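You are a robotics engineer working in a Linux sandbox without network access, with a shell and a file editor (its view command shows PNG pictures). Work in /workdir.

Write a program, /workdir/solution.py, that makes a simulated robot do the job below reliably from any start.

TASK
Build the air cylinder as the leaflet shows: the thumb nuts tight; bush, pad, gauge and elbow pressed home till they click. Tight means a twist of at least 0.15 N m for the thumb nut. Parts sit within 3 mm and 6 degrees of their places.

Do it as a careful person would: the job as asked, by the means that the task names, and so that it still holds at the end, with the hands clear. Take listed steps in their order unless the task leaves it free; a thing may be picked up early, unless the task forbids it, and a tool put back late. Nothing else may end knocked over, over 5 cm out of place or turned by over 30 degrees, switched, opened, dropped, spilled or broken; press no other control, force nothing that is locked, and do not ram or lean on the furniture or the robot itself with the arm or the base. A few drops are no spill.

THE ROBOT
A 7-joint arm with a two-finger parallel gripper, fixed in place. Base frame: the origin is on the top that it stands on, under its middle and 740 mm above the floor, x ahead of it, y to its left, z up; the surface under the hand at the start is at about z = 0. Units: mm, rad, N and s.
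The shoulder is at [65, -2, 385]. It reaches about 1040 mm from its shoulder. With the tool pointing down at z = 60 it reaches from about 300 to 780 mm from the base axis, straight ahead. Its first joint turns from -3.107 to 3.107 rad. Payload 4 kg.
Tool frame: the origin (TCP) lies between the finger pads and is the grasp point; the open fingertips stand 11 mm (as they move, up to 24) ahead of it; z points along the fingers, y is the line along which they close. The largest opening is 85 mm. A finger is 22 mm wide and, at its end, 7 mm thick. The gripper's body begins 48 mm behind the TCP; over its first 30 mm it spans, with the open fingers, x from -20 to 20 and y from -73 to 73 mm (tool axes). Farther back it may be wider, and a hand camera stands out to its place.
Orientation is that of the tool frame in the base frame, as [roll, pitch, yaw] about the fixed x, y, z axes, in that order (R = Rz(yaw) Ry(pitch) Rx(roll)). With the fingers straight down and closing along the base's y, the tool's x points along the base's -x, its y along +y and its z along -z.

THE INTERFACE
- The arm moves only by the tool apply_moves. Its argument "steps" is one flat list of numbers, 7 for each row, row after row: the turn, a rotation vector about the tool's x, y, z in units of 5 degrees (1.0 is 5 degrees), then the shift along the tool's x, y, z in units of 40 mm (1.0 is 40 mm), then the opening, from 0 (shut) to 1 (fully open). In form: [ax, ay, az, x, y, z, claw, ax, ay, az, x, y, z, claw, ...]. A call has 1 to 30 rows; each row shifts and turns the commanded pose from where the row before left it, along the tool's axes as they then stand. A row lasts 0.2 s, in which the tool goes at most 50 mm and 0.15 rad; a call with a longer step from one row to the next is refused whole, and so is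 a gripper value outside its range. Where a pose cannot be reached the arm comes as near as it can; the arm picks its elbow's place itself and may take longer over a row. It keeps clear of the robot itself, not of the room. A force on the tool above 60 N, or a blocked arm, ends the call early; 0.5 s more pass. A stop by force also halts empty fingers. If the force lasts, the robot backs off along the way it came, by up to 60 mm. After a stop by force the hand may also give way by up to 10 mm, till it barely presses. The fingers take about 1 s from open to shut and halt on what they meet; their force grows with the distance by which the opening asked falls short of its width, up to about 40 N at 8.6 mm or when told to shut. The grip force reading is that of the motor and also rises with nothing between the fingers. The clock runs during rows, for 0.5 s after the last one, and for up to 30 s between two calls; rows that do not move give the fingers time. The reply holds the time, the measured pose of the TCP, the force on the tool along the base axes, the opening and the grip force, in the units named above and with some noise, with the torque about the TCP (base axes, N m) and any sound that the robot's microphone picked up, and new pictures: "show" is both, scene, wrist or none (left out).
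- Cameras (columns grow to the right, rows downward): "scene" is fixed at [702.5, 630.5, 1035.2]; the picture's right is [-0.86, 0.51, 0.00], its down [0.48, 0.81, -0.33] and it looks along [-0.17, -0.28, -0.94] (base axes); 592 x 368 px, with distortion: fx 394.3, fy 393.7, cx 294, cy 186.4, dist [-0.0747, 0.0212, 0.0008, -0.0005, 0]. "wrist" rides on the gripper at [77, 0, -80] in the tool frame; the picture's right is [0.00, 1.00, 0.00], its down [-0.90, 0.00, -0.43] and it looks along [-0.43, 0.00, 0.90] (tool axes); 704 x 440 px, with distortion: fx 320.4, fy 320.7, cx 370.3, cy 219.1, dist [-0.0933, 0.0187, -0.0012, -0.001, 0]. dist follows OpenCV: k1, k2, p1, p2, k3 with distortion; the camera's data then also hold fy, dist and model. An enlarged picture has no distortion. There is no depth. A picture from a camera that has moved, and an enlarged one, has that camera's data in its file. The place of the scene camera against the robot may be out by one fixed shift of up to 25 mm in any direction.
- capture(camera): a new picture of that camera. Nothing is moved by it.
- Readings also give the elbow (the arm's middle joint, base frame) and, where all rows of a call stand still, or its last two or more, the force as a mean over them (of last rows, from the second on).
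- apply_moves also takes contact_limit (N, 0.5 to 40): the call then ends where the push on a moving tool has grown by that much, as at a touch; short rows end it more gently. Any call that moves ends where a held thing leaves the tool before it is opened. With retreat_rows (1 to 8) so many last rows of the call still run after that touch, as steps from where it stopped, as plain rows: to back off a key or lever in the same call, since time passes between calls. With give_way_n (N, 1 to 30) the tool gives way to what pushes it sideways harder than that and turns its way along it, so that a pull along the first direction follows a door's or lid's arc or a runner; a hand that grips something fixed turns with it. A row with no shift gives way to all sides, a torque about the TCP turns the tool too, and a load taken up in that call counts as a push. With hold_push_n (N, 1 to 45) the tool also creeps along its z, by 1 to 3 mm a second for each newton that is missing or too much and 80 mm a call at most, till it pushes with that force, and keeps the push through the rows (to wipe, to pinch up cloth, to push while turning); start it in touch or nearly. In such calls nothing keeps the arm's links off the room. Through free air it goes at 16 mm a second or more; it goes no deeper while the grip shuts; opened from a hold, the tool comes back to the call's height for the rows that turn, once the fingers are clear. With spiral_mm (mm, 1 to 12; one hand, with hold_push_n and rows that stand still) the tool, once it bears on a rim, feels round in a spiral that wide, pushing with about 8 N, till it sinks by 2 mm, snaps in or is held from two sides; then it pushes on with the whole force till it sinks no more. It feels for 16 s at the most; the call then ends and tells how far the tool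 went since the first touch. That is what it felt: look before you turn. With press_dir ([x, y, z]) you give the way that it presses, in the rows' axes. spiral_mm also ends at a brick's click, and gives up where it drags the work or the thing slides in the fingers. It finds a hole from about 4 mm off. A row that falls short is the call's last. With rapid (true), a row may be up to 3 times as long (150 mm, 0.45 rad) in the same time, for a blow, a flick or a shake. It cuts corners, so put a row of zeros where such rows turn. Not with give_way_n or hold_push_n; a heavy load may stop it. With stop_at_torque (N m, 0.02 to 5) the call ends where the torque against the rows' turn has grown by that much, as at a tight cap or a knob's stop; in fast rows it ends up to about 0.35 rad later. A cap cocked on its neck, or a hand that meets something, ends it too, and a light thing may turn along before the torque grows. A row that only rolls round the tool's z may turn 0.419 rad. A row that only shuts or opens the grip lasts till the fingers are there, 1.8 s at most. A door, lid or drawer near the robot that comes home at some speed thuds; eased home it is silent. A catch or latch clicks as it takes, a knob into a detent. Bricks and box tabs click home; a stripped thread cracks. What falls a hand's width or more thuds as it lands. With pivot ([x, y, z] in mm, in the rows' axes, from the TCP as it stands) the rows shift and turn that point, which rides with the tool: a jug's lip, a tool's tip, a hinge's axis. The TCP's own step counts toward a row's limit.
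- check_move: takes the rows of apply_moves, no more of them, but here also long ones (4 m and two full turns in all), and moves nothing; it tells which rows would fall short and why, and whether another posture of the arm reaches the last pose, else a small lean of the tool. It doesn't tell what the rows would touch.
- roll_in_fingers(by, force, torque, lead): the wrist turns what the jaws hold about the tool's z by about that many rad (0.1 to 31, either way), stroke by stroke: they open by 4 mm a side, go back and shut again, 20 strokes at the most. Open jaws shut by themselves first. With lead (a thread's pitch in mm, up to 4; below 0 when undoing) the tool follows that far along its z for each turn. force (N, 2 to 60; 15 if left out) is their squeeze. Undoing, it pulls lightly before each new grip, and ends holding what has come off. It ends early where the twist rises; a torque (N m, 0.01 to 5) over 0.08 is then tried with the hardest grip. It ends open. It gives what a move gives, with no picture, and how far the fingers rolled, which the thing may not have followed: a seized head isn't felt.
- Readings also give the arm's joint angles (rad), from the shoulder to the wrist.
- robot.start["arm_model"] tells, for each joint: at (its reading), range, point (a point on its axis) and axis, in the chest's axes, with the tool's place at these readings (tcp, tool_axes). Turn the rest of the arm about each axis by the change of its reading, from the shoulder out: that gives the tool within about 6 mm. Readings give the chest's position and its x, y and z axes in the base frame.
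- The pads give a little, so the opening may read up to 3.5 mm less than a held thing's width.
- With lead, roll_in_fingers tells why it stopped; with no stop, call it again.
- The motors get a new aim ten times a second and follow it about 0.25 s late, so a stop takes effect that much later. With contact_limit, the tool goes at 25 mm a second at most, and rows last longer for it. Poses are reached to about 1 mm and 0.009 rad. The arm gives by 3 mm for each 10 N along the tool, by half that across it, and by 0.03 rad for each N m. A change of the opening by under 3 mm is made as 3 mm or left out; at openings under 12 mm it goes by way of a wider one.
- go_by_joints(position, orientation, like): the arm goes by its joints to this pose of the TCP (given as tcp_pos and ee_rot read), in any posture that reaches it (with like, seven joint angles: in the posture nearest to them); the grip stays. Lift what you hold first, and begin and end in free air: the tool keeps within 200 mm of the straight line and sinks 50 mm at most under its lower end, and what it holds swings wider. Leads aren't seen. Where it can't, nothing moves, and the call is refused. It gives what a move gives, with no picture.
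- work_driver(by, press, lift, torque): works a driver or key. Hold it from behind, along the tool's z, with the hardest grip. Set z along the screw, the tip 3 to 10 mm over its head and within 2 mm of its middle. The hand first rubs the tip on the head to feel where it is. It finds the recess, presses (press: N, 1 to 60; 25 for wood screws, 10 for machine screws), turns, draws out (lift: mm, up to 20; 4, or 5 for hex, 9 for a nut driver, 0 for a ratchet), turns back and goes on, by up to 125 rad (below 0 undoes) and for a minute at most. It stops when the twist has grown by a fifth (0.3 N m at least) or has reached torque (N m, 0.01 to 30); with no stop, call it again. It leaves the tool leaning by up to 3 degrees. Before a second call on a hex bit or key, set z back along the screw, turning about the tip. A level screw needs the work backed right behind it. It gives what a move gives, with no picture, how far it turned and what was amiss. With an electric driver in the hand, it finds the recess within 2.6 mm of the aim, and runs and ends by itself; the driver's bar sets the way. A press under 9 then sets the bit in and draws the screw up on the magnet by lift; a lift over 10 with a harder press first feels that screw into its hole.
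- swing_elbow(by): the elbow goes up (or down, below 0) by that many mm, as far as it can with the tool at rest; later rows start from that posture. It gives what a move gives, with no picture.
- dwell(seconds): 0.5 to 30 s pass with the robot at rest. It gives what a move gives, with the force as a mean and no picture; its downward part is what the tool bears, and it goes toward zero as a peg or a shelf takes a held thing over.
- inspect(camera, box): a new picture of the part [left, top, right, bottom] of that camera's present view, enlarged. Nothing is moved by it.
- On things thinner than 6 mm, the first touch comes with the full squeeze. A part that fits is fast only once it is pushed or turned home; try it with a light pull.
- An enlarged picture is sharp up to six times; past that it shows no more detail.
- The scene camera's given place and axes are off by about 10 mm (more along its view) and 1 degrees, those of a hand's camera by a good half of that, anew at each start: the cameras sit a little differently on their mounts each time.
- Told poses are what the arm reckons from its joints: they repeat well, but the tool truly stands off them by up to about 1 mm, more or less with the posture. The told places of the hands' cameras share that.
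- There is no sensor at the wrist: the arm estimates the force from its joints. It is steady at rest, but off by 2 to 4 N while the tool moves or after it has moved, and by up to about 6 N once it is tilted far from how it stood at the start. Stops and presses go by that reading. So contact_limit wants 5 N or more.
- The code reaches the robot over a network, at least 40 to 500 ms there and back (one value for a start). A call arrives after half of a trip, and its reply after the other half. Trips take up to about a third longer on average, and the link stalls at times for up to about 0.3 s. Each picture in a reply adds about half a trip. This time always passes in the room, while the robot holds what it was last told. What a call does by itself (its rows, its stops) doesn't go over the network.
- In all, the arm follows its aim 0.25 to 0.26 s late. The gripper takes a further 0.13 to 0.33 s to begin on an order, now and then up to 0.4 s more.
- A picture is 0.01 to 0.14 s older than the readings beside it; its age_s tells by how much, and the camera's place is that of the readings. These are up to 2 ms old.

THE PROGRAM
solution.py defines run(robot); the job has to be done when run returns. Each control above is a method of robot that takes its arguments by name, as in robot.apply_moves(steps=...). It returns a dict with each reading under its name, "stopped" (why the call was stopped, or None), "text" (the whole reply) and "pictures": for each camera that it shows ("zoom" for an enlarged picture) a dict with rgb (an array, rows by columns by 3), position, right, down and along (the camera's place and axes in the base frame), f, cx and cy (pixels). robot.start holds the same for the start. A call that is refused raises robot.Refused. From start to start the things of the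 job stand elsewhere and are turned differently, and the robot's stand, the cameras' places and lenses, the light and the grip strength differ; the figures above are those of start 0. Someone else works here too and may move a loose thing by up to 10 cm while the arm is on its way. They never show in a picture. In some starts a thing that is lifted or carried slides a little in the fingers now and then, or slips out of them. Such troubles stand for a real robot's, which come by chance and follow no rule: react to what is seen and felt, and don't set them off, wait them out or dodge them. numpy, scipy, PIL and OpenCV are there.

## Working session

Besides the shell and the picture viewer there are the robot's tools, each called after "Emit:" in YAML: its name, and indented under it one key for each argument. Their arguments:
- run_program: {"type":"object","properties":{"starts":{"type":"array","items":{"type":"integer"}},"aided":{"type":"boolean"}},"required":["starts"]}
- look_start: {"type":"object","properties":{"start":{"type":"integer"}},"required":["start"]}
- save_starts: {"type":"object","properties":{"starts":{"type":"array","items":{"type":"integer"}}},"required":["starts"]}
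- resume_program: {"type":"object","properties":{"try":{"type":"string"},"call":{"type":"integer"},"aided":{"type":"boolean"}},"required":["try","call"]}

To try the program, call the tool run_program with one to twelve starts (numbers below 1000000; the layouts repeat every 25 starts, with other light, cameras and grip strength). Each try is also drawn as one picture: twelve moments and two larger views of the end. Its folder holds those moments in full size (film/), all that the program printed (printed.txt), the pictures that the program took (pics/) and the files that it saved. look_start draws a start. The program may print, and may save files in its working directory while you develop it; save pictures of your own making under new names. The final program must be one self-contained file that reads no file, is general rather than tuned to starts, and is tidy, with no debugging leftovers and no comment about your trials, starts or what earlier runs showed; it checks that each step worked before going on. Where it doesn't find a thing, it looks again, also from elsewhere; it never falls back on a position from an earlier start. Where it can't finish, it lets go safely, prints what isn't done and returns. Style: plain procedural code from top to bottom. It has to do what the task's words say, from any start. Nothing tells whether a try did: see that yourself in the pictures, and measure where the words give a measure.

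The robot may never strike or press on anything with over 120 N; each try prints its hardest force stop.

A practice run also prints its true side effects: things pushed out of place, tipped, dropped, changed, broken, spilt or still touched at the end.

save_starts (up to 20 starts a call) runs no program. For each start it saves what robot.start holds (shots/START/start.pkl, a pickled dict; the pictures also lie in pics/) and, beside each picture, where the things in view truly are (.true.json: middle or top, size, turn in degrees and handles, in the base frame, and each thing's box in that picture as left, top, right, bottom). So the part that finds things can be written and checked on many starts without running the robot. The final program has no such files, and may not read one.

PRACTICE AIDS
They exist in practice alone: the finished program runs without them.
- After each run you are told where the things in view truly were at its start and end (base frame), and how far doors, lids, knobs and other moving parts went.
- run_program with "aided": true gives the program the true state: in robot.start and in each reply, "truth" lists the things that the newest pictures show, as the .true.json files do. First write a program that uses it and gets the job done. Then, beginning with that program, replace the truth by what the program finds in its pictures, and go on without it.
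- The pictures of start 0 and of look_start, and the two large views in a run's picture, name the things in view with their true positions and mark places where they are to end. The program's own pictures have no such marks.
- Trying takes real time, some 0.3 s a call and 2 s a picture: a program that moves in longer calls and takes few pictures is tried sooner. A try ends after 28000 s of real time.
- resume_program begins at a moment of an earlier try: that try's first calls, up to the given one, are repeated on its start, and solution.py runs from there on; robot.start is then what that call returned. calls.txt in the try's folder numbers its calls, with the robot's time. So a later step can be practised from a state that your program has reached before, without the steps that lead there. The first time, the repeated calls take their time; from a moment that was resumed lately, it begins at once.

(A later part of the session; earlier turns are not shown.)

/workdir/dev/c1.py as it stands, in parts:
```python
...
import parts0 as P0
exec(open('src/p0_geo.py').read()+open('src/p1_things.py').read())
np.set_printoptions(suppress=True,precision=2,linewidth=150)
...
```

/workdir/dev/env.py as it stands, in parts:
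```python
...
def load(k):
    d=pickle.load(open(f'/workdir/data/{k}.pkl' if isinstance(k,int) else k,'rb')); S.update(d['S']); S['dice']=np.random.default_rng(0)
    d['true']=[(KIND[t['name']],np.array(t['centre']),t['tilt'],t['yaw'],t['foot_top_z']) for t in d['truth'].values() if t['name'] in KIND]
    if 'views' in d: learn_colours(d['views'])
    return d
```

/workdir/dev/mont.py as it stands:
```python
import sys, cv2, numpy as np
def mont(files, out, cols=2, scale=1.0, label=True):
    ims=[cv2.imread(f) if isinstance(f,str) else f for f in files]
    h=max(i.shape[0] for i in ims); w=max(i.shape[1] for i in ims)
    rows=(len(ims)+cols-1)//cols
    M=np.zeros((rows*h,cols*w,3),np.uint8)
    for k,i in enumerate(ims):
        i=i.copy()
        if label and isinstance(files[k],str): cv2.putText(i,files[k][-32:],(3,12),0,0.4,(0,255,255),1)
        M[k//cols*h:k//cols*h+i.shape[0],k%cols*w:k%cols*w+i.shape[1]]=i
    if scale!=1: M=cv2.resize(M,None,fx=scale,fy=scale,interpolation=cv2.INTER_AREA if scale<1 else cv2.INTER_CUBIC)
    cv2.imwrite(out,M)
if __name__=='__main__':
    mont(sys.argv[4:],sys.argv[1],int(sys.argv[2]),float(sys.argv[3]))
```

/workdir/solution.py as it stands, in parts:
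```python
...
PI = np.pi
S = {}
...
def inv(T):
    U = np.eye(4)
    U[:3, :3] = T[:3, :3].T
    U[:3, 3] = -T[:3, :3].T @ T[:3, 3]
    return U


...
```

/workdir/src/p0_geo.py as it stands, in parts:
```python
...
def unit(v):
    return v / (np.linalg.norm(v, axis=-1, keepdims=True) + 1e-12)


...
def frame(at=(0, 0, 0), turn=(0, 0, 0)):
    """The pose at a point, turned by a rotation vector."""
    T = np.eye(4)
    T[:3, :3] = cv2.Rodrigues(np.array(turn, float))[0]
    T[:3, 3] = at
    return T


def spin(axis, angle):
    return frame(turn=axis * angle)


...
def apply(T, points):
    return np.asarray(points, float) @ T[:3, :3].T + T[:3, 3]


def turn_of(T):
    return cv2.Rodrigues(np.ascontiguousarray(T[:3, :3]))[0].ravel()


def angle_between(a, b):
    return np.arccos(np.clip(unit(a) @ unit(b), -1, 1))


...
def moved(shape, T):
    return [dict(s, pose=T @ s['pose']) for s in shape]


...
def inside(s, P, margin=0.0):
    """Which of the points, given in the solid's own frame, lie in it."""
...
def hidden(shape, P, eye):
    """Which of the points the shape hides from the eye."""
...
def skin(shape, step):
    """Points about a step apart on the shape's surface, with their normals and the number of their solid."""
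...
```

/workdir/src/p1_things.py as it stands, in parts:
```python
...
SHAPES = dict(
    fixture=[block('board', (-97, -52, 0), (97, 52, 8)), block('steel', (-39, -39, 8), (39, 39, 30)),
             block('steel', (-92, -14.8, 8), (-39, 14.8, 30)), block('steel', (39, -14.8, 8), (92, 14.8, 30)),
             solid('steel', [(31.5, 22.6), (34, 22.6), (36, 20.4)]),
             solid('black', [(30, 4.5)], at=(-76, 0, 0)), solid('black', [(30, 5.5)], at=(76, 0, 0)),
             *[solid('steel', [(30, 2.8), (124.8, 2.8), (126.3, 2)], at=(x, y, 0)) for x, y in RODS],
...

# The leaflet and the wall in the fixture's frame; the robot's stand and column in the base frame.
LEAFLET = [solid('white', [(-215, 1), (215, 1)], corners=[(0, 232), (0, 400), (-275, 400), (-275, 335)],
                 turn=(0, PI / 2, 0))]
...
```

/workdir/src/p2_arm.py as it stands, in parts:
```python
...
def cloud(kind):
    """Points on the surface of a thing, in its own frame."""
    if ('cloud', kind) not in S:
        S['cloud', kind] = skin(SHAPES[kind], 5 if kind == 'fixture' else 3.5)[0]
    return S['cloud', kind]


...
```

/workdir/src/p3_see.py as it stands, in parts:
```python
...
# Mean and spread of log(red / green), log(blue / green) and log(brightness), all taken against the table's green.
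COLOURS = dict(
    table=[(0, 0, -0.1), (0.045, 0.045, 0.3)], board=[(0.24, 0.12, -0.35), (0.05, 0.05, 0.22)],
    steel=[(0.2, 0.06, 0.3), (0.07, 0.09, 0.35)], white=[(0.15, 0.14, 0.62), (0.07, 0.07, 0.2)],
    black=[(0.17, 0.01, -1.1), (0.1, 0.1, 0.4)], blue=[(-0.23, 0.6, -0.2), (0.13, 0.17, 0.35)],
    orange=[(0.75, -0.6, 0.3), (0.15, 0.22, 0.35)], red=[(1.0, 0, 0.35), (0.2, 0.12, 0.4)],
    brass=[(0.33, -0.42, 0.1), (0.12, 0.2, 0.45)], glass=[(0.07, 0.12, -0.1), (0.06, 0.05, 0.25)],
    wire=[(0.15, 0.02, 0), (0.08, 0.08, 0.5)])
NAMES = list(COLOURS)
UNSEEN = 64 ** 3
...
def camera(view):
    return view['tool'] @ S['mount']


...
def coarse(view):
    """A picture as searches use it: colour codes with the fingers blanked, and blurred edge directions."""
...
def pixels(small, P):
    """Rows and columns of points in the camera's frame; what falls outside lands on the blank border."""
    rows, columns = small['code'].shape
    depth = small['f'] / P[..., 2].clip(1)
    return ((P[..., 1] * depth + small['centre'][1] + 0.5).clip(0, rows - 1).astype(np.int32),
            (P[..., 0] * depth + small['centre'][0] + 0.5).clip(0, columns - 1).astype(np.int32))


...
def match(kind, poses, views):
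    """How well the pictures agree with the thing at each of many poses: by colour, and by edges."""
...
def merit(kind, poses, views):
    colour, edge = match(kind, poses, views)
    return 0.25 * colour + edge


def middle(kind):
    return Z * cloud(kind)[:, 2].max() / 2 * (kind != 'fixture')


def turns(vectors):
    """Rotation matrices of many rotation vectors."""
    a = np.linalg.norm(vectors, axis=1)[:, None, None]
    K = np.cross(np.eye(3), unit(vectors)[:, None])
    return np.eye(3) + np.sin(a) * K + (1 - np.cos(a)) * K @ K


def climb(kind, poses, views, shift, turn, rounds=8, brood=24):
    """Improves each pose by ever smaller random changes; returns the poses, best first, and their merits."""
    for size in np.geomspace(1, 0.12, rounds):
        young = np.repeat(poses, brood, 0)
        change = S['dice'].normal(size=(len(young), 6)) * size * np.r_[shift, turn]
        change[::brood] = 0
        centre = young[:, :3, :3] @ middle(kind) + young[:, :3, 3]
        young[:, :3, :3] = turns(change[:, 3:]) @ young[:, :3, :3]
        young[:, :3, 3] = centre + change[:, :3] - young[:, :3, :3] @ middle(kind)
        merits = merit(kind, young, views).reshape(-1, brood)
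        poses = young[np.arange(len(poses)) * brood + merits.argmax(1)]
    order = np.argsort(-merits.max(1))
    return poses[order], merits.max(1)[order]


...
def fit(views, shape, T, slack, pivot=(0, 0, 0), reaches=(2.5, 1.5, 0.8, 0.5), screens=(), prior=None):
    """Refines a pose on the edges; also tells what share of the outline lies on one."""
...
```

View /workdir/dev/a.png

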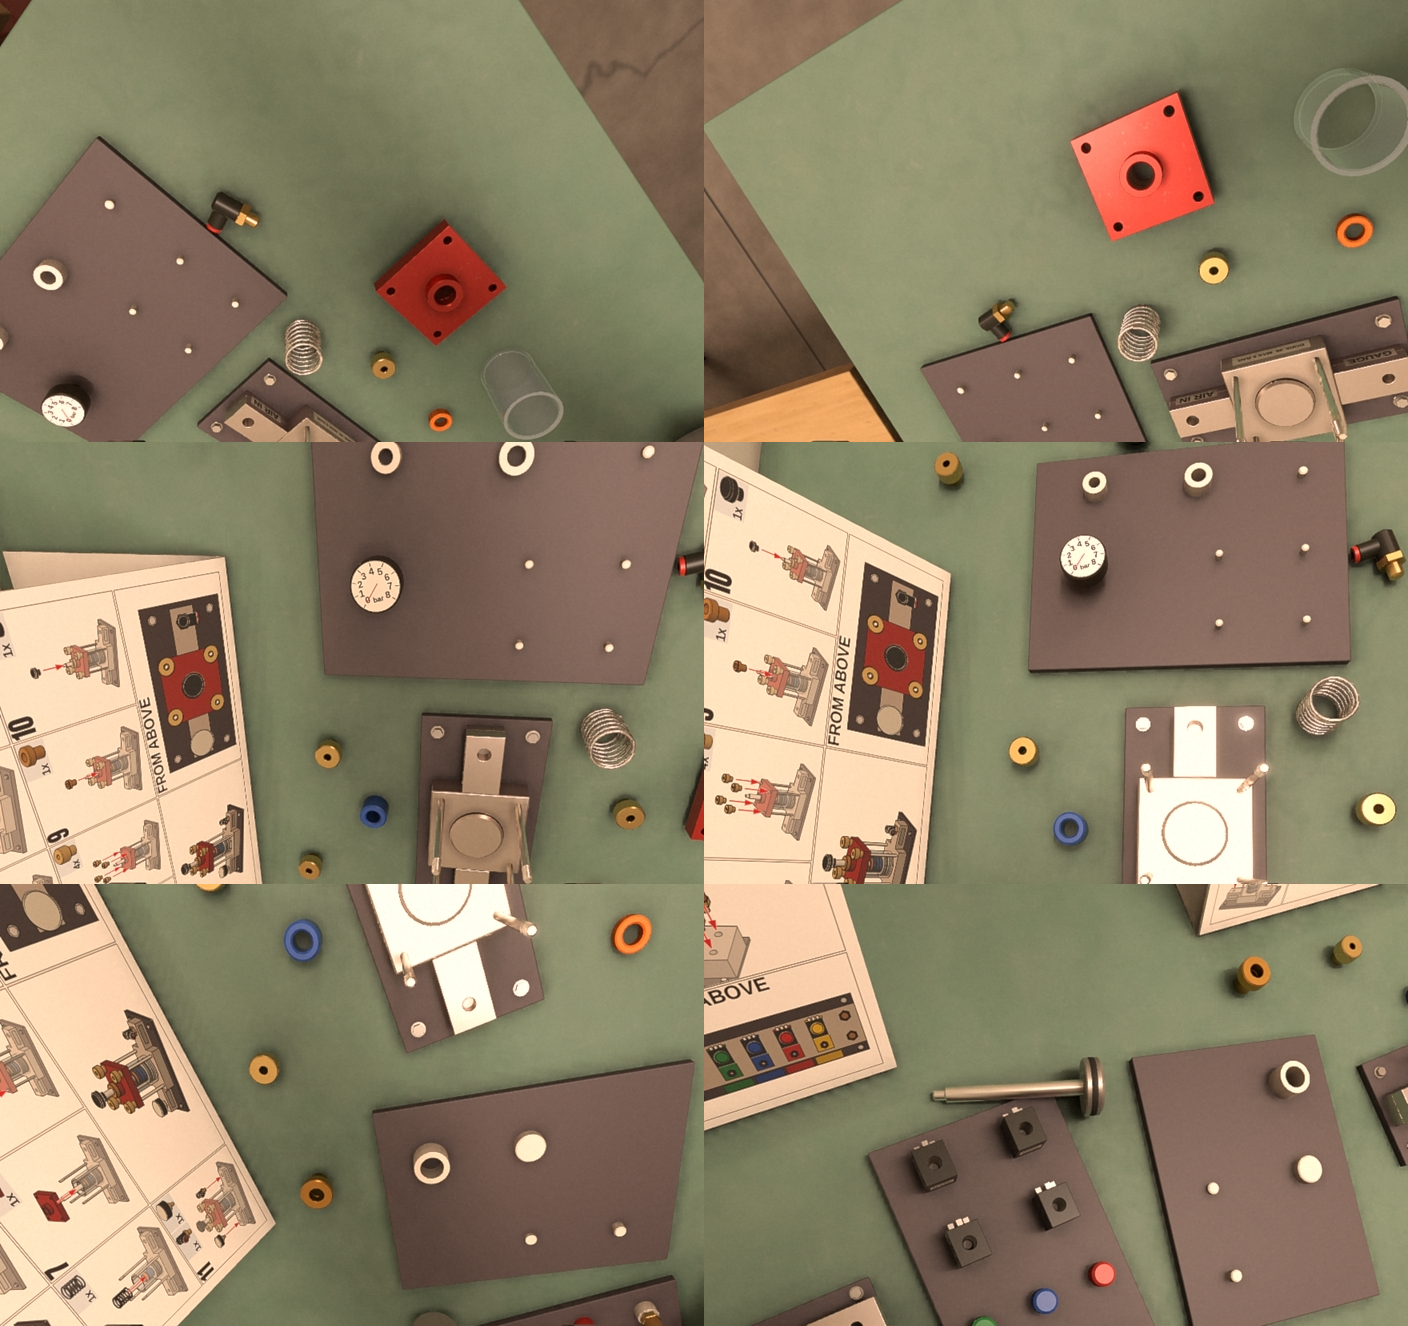

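```bash
cd /workdir; cat > dev/g1.py <<'E'
exec(open('/workdir/dev/env.py').read())
GT={}; G={}
def centre_of(kind):
    P=skin(SHAPES[kind],1)[0]; return (P.min(0)+P.max(0))/2
CEN={k:centre_of(k) for k in SHAPES}
for k in [k for k in range(25) if k!=17]:
    d=load(k); V=d['views']; out=[]
    for kind,c,tilt,yaw,ft in d['true']:
        az=np.arange(24)*PI/12 if 3<tilt<177 else [0]
        ro=np.arange(24)*PI/12 if kind in('elbow','cap') else [0]
        P=np.array([frame(c,Z*a)@spin(Y,np.radians(tilt))@spin(Z,r)@frame(-CEN[kind]) for a in az for r in ro])
        P=P[np.argsort(-merit(kind,P,V))[:4]]
        P,m=climb(kind,P,V,(1,1,1),(.08,.08,.08),6,12)
        T,a=fit(V,SHAPES[kind],P[0],(2,2,2,.05,.05,.1),CEN[kind],(1.5,.8))
        co,e=match(kind,T[None],V)
        out.append((kind,T,float(co[0]),float(e[0]),a,np.linalg.norm(apply(T,CEN[kind])-c),tilt))
        p,nr,i=skin(SHAPES[kind],2.5)
        for v in V:
            C=inv(camera(v))@T; eye=inv(C)[:3,3]; w=(unit(eye-p)*nr).sum(1); kk=(w>np.random.rand(len(w)))&(w>.3); kk[kk]=~hidden(SHAPES[kind],(p+.2*nr)[kk],eye)
            code=coarse(v)['code'][pixels(coarse(v),apply(C,p[kk]))]
            for j in np.unique(i[kk]): G.setdefault((k,kind,SHAPES[kind][j]['colour']),[]).append(code[(i[kk]==j)&(code!=UNSEEN)])
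    GT[k]=out
pickle.dump((GT,{k:np.concatenate(v) for k,v in G.items()}),open('data/gt.pkl','wb'))
for kind in SHAPES:
    A=np.array([o[2:6] for k in GT for o in GT[k] if o[0]==kind])
    if len(A): print(kind,len(A),*[f'{n} {np.percentile(A[:,j],[0,10,50,100])}' for j,n in enumerate(['col','edge','agree','err'])])
print([(k,len(GT[k])) for k in GT if len(GT[k])!=14])
E
time python3 dev/g1.py
```

```text
barrel 24 col [0.   0.74 1.35 1.96] edge [0.   0.33 0.4  0.49] agree [0.   0.49 0.56 0.76] err [0.   0.45 1.24 2.53]
piston 24 col [0.   1.13 1.58 1.89] edge [0.   0.45 0.57 0.63] agree [0.   0.49 0.59 0.7 ] err [0.   0.28 0.87 1.98]
tube 24 col [0.92 1.21 1.64 1.85] edge [0.6  0.65 0.68 0.73] agree [0.52 0.56 0.64 0.75] err [0.25 0.56 1.06 2.53]
ring 24 col [1.34 1.44 1.6  2.03] edge [0.64 0.69 0.77 0.81] agree [0.49 0.63 0.7  0.78] err [0.47 0.58 1.16 2.23]
spring 24 col [0.   1.11 1.73 1.96] edge [0.   0.38 0.46 0.52] agree [0.   0.49 0.57 0.66] err [0.   0.4  1.   2.11]
cap 24 col [0.   1.67 1.86 2.15] edge [0.   0.61 0.65 0.71] agree [0.59 0.62 0.74 0.82] err [0.39 0.6  1.07 2.56]
nut 96 col [0.   0.91 1.63 2.  ] edge [0.   0.57 0.63 0.72] agree [0.   0.61 0.72 0.82] err [0.   0.71 1.32 3.01]
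bush 24 col [0.64 0.99 1.31 1.8 ] edge [0.54 0.6  0.63 0.7 ] agree [0.54 0.61 0.67 0.74] err [0.36 0.9  1.44 3.33]
pad 24 col [-0.23 -0.13  0.2   1.34] edge [0.54 0.6  0.66 0.74] agree [0.55 0.64 0.75 0.89] err [0.13 0.39 0.92 1.95]
gauge 24 col [0.   1.04 1.54 1.76] edge [0.   0.61 0.68 0.72] agree [0.53 0.57 0.63 0.97] err [0.3  0.79 1.11 2.15]
elbow 24 col [0.   0.93 1.16 1.82] edge [0.   0.26 0.33 0.49] agree [0.   0.5  0.55 0.73] err [0.   0.68 1.31 4.84]
[]
real	0m54.477s
user	0m53.514s
sys	0m0.382s
```

```bash
cd /workdir; cat > dev/g2.py <<'E'
exec(open('/workdir/dev/env.py').read())
GT,G=pickle.load(open('data/gt.pkl','rb'))
F={}; 
for k in GT:
    d=load(k); V=d['views']
    for o in GT[k]:
        n=[(abs(apply(inv(camera(v)),o[1][:3,3])[2])) for v in V if coarse(v)['code'][pixels(coarse(v),apply(inv(camera(v)),apply(o[1],middle(o[0]))))]!=UNSEEN]
        if len(n)<2: print(k,o[0],len(n),apply(inv(S['fixture']),o[1][:3,3]).round(),end='; ')
    rgb=np.vstack([v['rgb'][::3,::3].reshape(-1,3) for v in V])+8.; hue=np.log(rgb[:,[0,2]]/rgb[:,1:2])
    green=(hue.sum(1)<-.19)&(hue[:,0]<.04)&(hue[:,1]>-.45)&(rgb[:,1]>50); g0=np.median(rgb[green],0)
    def feat(code):
        c=np.log((np.c_[code>>12,(code>>6)&63,code&63]*4+9.5)/g0); return np.c_[c[:,0]-c[:,1],c[:,2]-c[:,1],c.max(1)]
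    for (kk,kind,col),code in G.items():
        if kk==k and len(code): F.setdefault(col if col not in('black','steel') else col+kind,[]).append(feat(np.random.choice(code,300)))
    rng=np.random.default_rng(0)
    for name,pts in (('table',np.c_[rng.uniform(-150,150,300),rng.uniform(-200,-60,300),np.zeros(300)]),('table2',np.c_[rng.uniform(-250,250,300),rng.uniform(150,220,300),np.zeros(300)])):
        for v in V:
            code=coarse(v)['code'][pixels(coarse(v),apply(inv(camera(v))@S['fixture'],pts))]; F.setdefault(name,[]).append(feat(code[code!=UNSEEN]))
    for t in d['truth'].values():
        if t['name'] in('nut board','piston board'):
            pts=np.c_[rng.uniform(-80,80,(200,2)),np.full(200,9)]+[*t['centre'][:2],0]
            for v in V:
                code=coarse(v)['code'][pixels(coarse(v),apply(inv(camera(v)),pts))]; F.setdefault('board',[]).append(feat(code[code!=UNSEEN]))
print()
for n,f in sorted(F.items()):
    f=np.vstack(f); print(n,*[np.percentile(f[:,j],[3,16,50,84,97]) for j in range(3)])
E
python3 dev/g2.py
```

```text
22 barrel 0 [-129.  121.    5.]; 22 piston 0 [-265.  199.   -0.]; 22 spring 0 [ 65. 128.  -0.]; 22 cap 0 [161.  51.   9.]; 22 nut 0 [250. 179.  -0.]; 22 gauge 0 [365. -13.  -0.]; 22 elbow 0 [364.  78.  37.]; 
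blackelbow [0.01 0.1  0.19 0.26 0.48] [-0.24 -0.09  0.01  0.08  0.13] [-1.47 -1.11 -0.76 -0.36 -0.  ]
blackgauge [-0.01  0.06  0.16  0.22  0.32] [-0.16 -0.07  0.05  0.12  0.16] [-1.47 -1.2  -0.4   0.44  0.68]
blackpad [0.02 0.14 0.19 0.22 0.26] [-0.09 -0.02  0.05  0.11  0.14] [-1.33 -0.89 -0.55 -0.24 -0.01]
blackpiston [0.01 0.08 0.15 0.24 0.31] [-0.17 -0.09 -0.01  0.06  0.11] [-1.59 -1.35 -1.06 -0.74 -0.4 ]
blue [-0.39 -0.26 -0.17 -0.07  0.08] [0.19 0.48 0.63 0.7  0.82] [-1.02 -0.51  0.11  0.35  0.46]
board [0.16 0.23 0.25 0.28 0.31] [0.02 0.12 0.15 0.17 0.19] [-0.38 -0.2  -0.08  0.03  0.52]
brass [0.07 0.17 0.33 0.45 0.55] [-0.7  -0.52 -0.33 -0.17  0.07] [-1.21 -0.74  0.24  0.63  0.83]
glass [-0.02  0.01  0.06  0.13  0.17] [0.04 0.07 0.11 0.15 0.19] [-0.35 -0.22 -0.09  0.1   0.26]
orange [0.38 0.63 0.74 0.81 0.95] [-0.95 -0.71 -0.54 -0.36 -0.12] [-0.4   0.02  0.57  0.72  0.81]
red [0.28 0.75 1.05 1.21 1.36] [-0.13 -0.06  0.01  0.06  0.12] [-0.67 -0.23  0.31  0.57  0.77]
steelpiston [0.01 0.13 0.22 0.24 0.27] [-0.06 -0.01  0.05  0.08  0.12] [-0.46 -0.08  0.32  0.59  0.76]
table [-0.03 -0.01  0.01  0.06  0.94] [-0.12 -0.02  0.01  0.03  0.14] [-0.4  -0.12  0.03  0.13  0.47]
table2 [-0.04 -0.02 -0.    0.05  0.28] [-0.05 -0.02 -0.    0.03  0.11] [-0.4  -0.16 -0.01  0.1   0.6 ]
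white [0.09 0.14 0.18 0.21 0.26] [0.07 0.08 0.12 0.16 0.19] [0.37 0.61 0.75 0.86 0.93]
wire [0.07 0.14 0.18 0.21 0.24] [-0.01  0.02  0.07  0.11  0.15] [-0.42 -0.13  0.14  0.41  0.58]
```

```bash
cd /workdir; python3 - <<'E'
s=open('src/p3_see.py').read()
a=s.index('COLOURS = dict('); b=s.index('NAMES = ')
s=s[:a]+'''COLOURS = dict(
    table=[(0, 0, -0.05), (0.04, 0.04, 0.28)], board=[(0.25, 0.14, -0.13), (0.04, 0.04, 0.2)],
    steel=[(0.2, 0.05, 0.3), (0.06, 0.06, 0.35)], white=[(0.18, 0.12, 0.72), (0.05, 0.05, 0.18)],
    black=[(0.18, 0.03, -0.75), (0.08, 0.09, 0.42)], blue=[(-0.17, 0.6, 0), (0.12, 0.15, 0.42)],
    orange=[(0.73, -0.54, 0.42), (0.12, 0.2, 0.35)], red=[(1.02, 0, 0.2), (0.24, 0.08, 0.4)],
    brass=[(0.32, -0.34, 0), (0.13, 0.18, 0.6)], glass=[(0.08, 0.12, -0.05), (0.06, 0.045, 0.2)],
    wire=[(0.18, 0.06, 0.14), (0.05, 0.06, 0.3)])
'''+s[b:]
s=s.replace('''def middle(kind):
    return Z * cloud(kind)[:, 2].max() / 2 * (kind != 'fixture')
''','''def middle(kind):
    return Z * (30 if kind == 'fixture' else max(s['outer'][-1, 0] for s in SHAPES[kind]) / 2)
''')
s=s.replace('''        merits = merit(kind, young, views).reshape(-1, brood)
''','''        merits = merit(kind, young, views).reshape(-1, brood)
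''')
open('src/p3_see.py','w').write(s)
s=open('src/p4_find.py').read()
s+='''def paint_odds(points, views):
    """For each paint, its mean odds at the points over the pictures; and how many pictures show each point."""
    total, count = np.zeros((len(NAMES), len(points)), np.float32), np.zeros(len(points))
    for view in views:
        code = coarse(view)['code'][pixels(coarse(view), apply(inv(camera(view)), points))]
        k = np.flatnonzero(code != UNSEEN)
        total[:, k] += S['odds'][:, code[k]]
        count[k] += 1
    return total / count.clip(1), count


def floor_plan(centre, reach):
    """A 4 mm grid over the work area, as far as it lies within reach of a centre."""
    xs, ys = np.arange(-620, 620, 4.0), np.arange(-400, 340, 4.0)
    x, y, _ = apply(inv(S['fixture']), centre)
    plan = np.stack(np.meshgrid(xs[abs(xs - x) < reach], ys[abs(ys - y) < reach], 0, indexing='ij'), -1)[:, :, 0]
    return apply(S['fixture'], plan)


def spots(views, centre, reach):
    """Places where something small stands out from the table and the boards, and the odds of each paint there."""
    plan, found = floor_plan(centre, reach), []
    for height in (6, 16, 26, 74):
        points = plan.reshape(-1, 3) + height * Z
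        odds, count = paint_odds(points, views)
        if height == 6:
            odd = ((odds[:2].max(0) < -1.2) | (count == 0)).reshape(plan.shape[:2]).astype(np.uint8)
            small = cv2.morphologyEx(odd, cv2.MORPH_OPEN, cv2.getStructuringElement(cv2.MORPH_ELLIPSE, (27, 27))) == 0
        k = small.ravel() & (count > 0) & (odds[2:].max(0) > 0.1)
        for s in moved([*LEAFLET, *SHAPES['fixture'][1:4]], S['fixture']):
            k &= ~inside(s, apply(inv(s['pose']), points), -4)
        found.append(np.c_[points[k], odds.T[k]])
    return np.vstack(found)


def rest_poses(kind, count):
    """Random ways in which the thing may stand or lie, on the table or on a board."""
    dice = S['dice']
    tilt = np.where(dice.random(count) < 0.75, dice.choice(RESTS[kind], count), dice.uniform(0, 180, count))
    poses = np.tile(np.eye(4), (count, 1, 1))
    yaw, roll = dice.uniform(0, 2 * PI, (2, count))
    poses[:, :3, :3] = turns(np.outer(yaw, Z)) @ turns(np.outer(np.radians(tilt), Y)) @ turns(np.outer(roll, Z))
    poses[:, 2, 3] = dice.choice([0, 0, 9], count) - (poses[:, 2, :3] @ cloud(kind)[::3].T).min(1)
    return poses


def search(kind, views, places):
    """Likely poses of a part among the places, best first, each with its merit."""
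    paints = [NAMES.index(s['colour']) for s in SHAPES[kind] if len(s['outer']) > 1]
    paints = paints[:1] if kind == 'piston' else paints[1:-1] if kind == 'elbow' else paints
    odds = places[:, 3:][:, paints].max(1)
    odds[places[:, 2] > cloud(kind)[:, 2].max() + 12] = -1
    peaks, free = [], odds > 0.1
    while free.any() and len(peaks) < 40:
        peaks.append(places[np.flatnonzero(free)[odds[free].argmax()], :3])
        free &= np.linalg.norm(places[:, :2] - peaks[-1][:2], axis=1) > 25
    starts, count = [], 900 if kind in ('piston', 'elbow', 'cap') else 350
    for peak in peaks:
        near = places[(np.linalg.norm(places[:, :2] - peak[:2], axis=1) <= 25) & (odds > 0.1), :3]
        poses, anchors = rest_poses(kind, count), near[S['dice'].integers(len(near), size=count)]
        points = cloud(kind)[S['dice'].integers(len(cloud(kind)), size=(count, 8))] @ poses[:, :3, :3].transpose(0, 2, 1)
        level = abs(points[..., 2] + poses[:, 2, 3:] - anchors[:, 2:]).argmin(1)
        poses[:, :2, 3] = (anchors - points[np.arange(count), level])[:, :2]
        starts += list(poses[np.argsort(-merit(kind, poses, facing(views, peak)))[:4]])
    if not starts:
        return []
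    turn = [0.08 if kind == 'piston' else 0.2] * 3
    poses, _ = climb(kind, np.array(starts), views, (4, 4, 2), turn, 5, 16)
    poses, merits = climb(kind, poses[:24], views, (2, 2, 2), turn, 10, 24)
    best = []
    for T, value in zip(poses, merits):
        if -3 < apply(T, cloud(kind))[:, 2].min() < 14 and not any(overlap(kind, T, kind, U) for U, _ in best):
            best.append((T, value))
    return best


def facing(views, point):
    """The pictures that show a point."""
    return [v for v in views if coarse(v)['code'][pixels(coarse(v), apply(inv(camera(v)), point))] != UNSEEN]


def overlap(kind, T, other, U):
    """Whether two things would take up the same room."""
    if np.linalg.norm(apply(T, middle(kind)) - apply(U, middle(other))) > 130:
        return False
    return any(np.any([inside(dict(s, bore=None), apply(inv(B @ s['pose']) @ A, cloud(a)), -0.5)
                       for s in SHAPES[b]], 0).mean() > 0.2 for a, A, b, B in ((kind, T, other, U), (other, U, kind, T)))


'''
open('src/p4_find.py','w').write(s)
s=open('src/p1_things.py').read()
s=s.replace('''# The leaflet and''','''# The tilts, in degrees, at which each part comes to rest on a flat top, the usual ones more than once.
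RESTS = dict(barrel=[0, 0, 0, 12, 90], piston=[0, 0, 98], tube=[0, 0, 0, 90], ring=[0, 0, 35, 90], spring=[0, 0, 90],
             cap=[0, 0, 0, 0, 0, 180], nut=[0, 0, 90, 180], bush=[0, 0, 90, 180], pad=[0, 0, 90, 180],
             gauge=[0, 0, 90, 180], elbow=[90, 94, 159, 180])

# The leaflet and''')
open('src/p1_things.py','w').write(s)
E
cat > dev/g3.py <<'E'
exec(open('/workdir/dev/env.py').read())
cv2.setNumThreads(1)
GT,_=pickle.load(open('data/gt.pkl','rb'))
R={}
for k in map(int,sys.argv[2:]):
    d=load(k); V=d['views']; t=time.time(); pl=spots(V,S['fixture'][:3,3],700); t1=time.time()-t
    for kind in RESTS:
        t=time.time(); C=search(kind,V,pl); R[k,kind]=(C,time.time()-t)
pickle.dump(R,open(sys.argv[1],'wb'))
E
cat > dev/g4.py <<'E'
exec(open('/workdir/dev/env.py').read())
GT,_=pickle.load(open('data/gt.pkl','rb'))
R={}; [R.update(pickle.load(open(f,'rb'))) for f in ('data/r0.pkl','data/r1.pkl')]
for kind in RESTS:
    good=[];bad={};miss=[]
    for (k,kk),(C,t) in R.items():
        if kk!=kind: continue
        hit=set()
        for T,m in C:
            c=apply(T,middle(kind)); ds=[np.linalg.norm(apply(o[1],middle(o[0]))-c) for o in GT[k]]; j=int(np.argmin(ds)); o=GT[k][j]
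            if o[0]==kind and ds[j]<5:
                a=np.degrees(angle_between(T[:3,2],o[1][:3,2])); a=min(a,180-a) if kind in('barrel','tube','ring','spring') else a
                if kind=='elbow': a=np.degrees(np.linalg.norm(turn_of(inv(T)@o[1])))
                if a<15: good.append(m); hit.add(j); continue
            n=(o[0] if ds[j]<25 else '-'); bad[n]=max(bad.get(n,0),round(float(m),2))
        miss+=[(k,o[6]) for j,o in enumerate(GT[k]) if o[0]==kind and j not in hit]
    print(kind,'t',round(np.mean([t for (k,kk),(C,t) in R.items() if kk==kind]),1),'good',np.percentile(good,[0,10,50]),'bad',dict(sorted(bad.items(),key=lambda x:-x[1])[:4]),'miss',miss)
E
export OPENBLAS_NUM_THREADS=1; time (python3 dev/g3.py data/r0.pkl 0 1 2 3 4 5 6 7 8 9 10 11 & python3 dev/g3.py data/r1.pkl 12 13 14 15 16 18 19 20 21 23 24; wait); python3 dev/g4.py
```

```text
barrel t 0.6 good [0.49 0.64 0.76] bad {'barrel': 0.81, '-': 0.7} miss [(11, 0), (14, 0)]
piston t 0.7 good [1.07 1.07 1.07] bad {'-': 0.9} miss [(0, 0), (1, 0), (2, 0), (3, 0), (4, 0), (5, 0), (6, 47), (7, 99), (8, 0), (10, 0), (11, 0), (12, 0), (13, 0), (14, 99), (15, 0), (16, 0), (18, 0), (19, 0), (20, 0), (21, 96), (23, 0), (24, 0)]
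tube t 0.2 good [0.99 1.04 1.13] bad {'-': 0.59} miss []
ring t 0.1 good [1.07 1.12 1.19] bad {'bush': 0.77, 'nut': 0.18, '-': 0.12, 'gauge': 0.07} miss []
real	1m24.993s
user	2m40.089s
sys	0m0.654s
Traceback (most recent call last):
  File "/workdir/dev/g4.py", line 17, in <module>
    print(kind,'t',round(np.mean([t for (k,kk),(C,t) in R.items() if kk==kind]),1),'good',np.percentile(good,[0,10,50]),'bad',dict(sorted(bad.items(),key=lambda x:-x[1])[:4]),'miss',miss)
                                                                                          ~~~~~~~~~~~~~^^^^^^^^^^^^^^^^
IndexError: index -1 is out of bounds for axis 0 with size 0
```

```bash
cd /workdir && ls && ls src dev data && wc -l src/*.py
```

```text
build.py
data
dev
pics
runs
shots
solution.py
src
start0
data:
0.pkl
1.pkl
10.pkl
11.pkl
12.pkl
13.pkl
14.pkl
15.pkl
16.pkl
18.pkl
19.pkl
2.pkl
20.pkl
21.pkl
22.pkl
23.pkl
24.pkl
3.pkl
4.pkl
5.pkl
6.pkl
7.pkl
8.pkl
9.pkl
gt.pkl
r0.pkl
r1.pkl

dev:
TM1.pkl
a.png
ba.py
c0.py
c1.py
e1.py
env.py
f1.py
fit0.py
g1.py
g2.py
g3.py
g4.py
geo.py
hook.py
lib0.py
lib1.py
m1.png
m2.py
mock1.py
mont.py
parts0.py
t1.py
t2.py
t3.py
t4.py
x1.npy
x_elbow.py

src:
p0_geo.py
p1_things.py
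p2_arm.py
p3_see.py
p4_find.py
p9_run.py
  203 src/p0_geo.py
   49 src/p1_things.py
  221 src/p2_arm.py
  264 src/p3_see.py
  200 src/p4_find.py
   22 src/p9_run.py
  959 total
```

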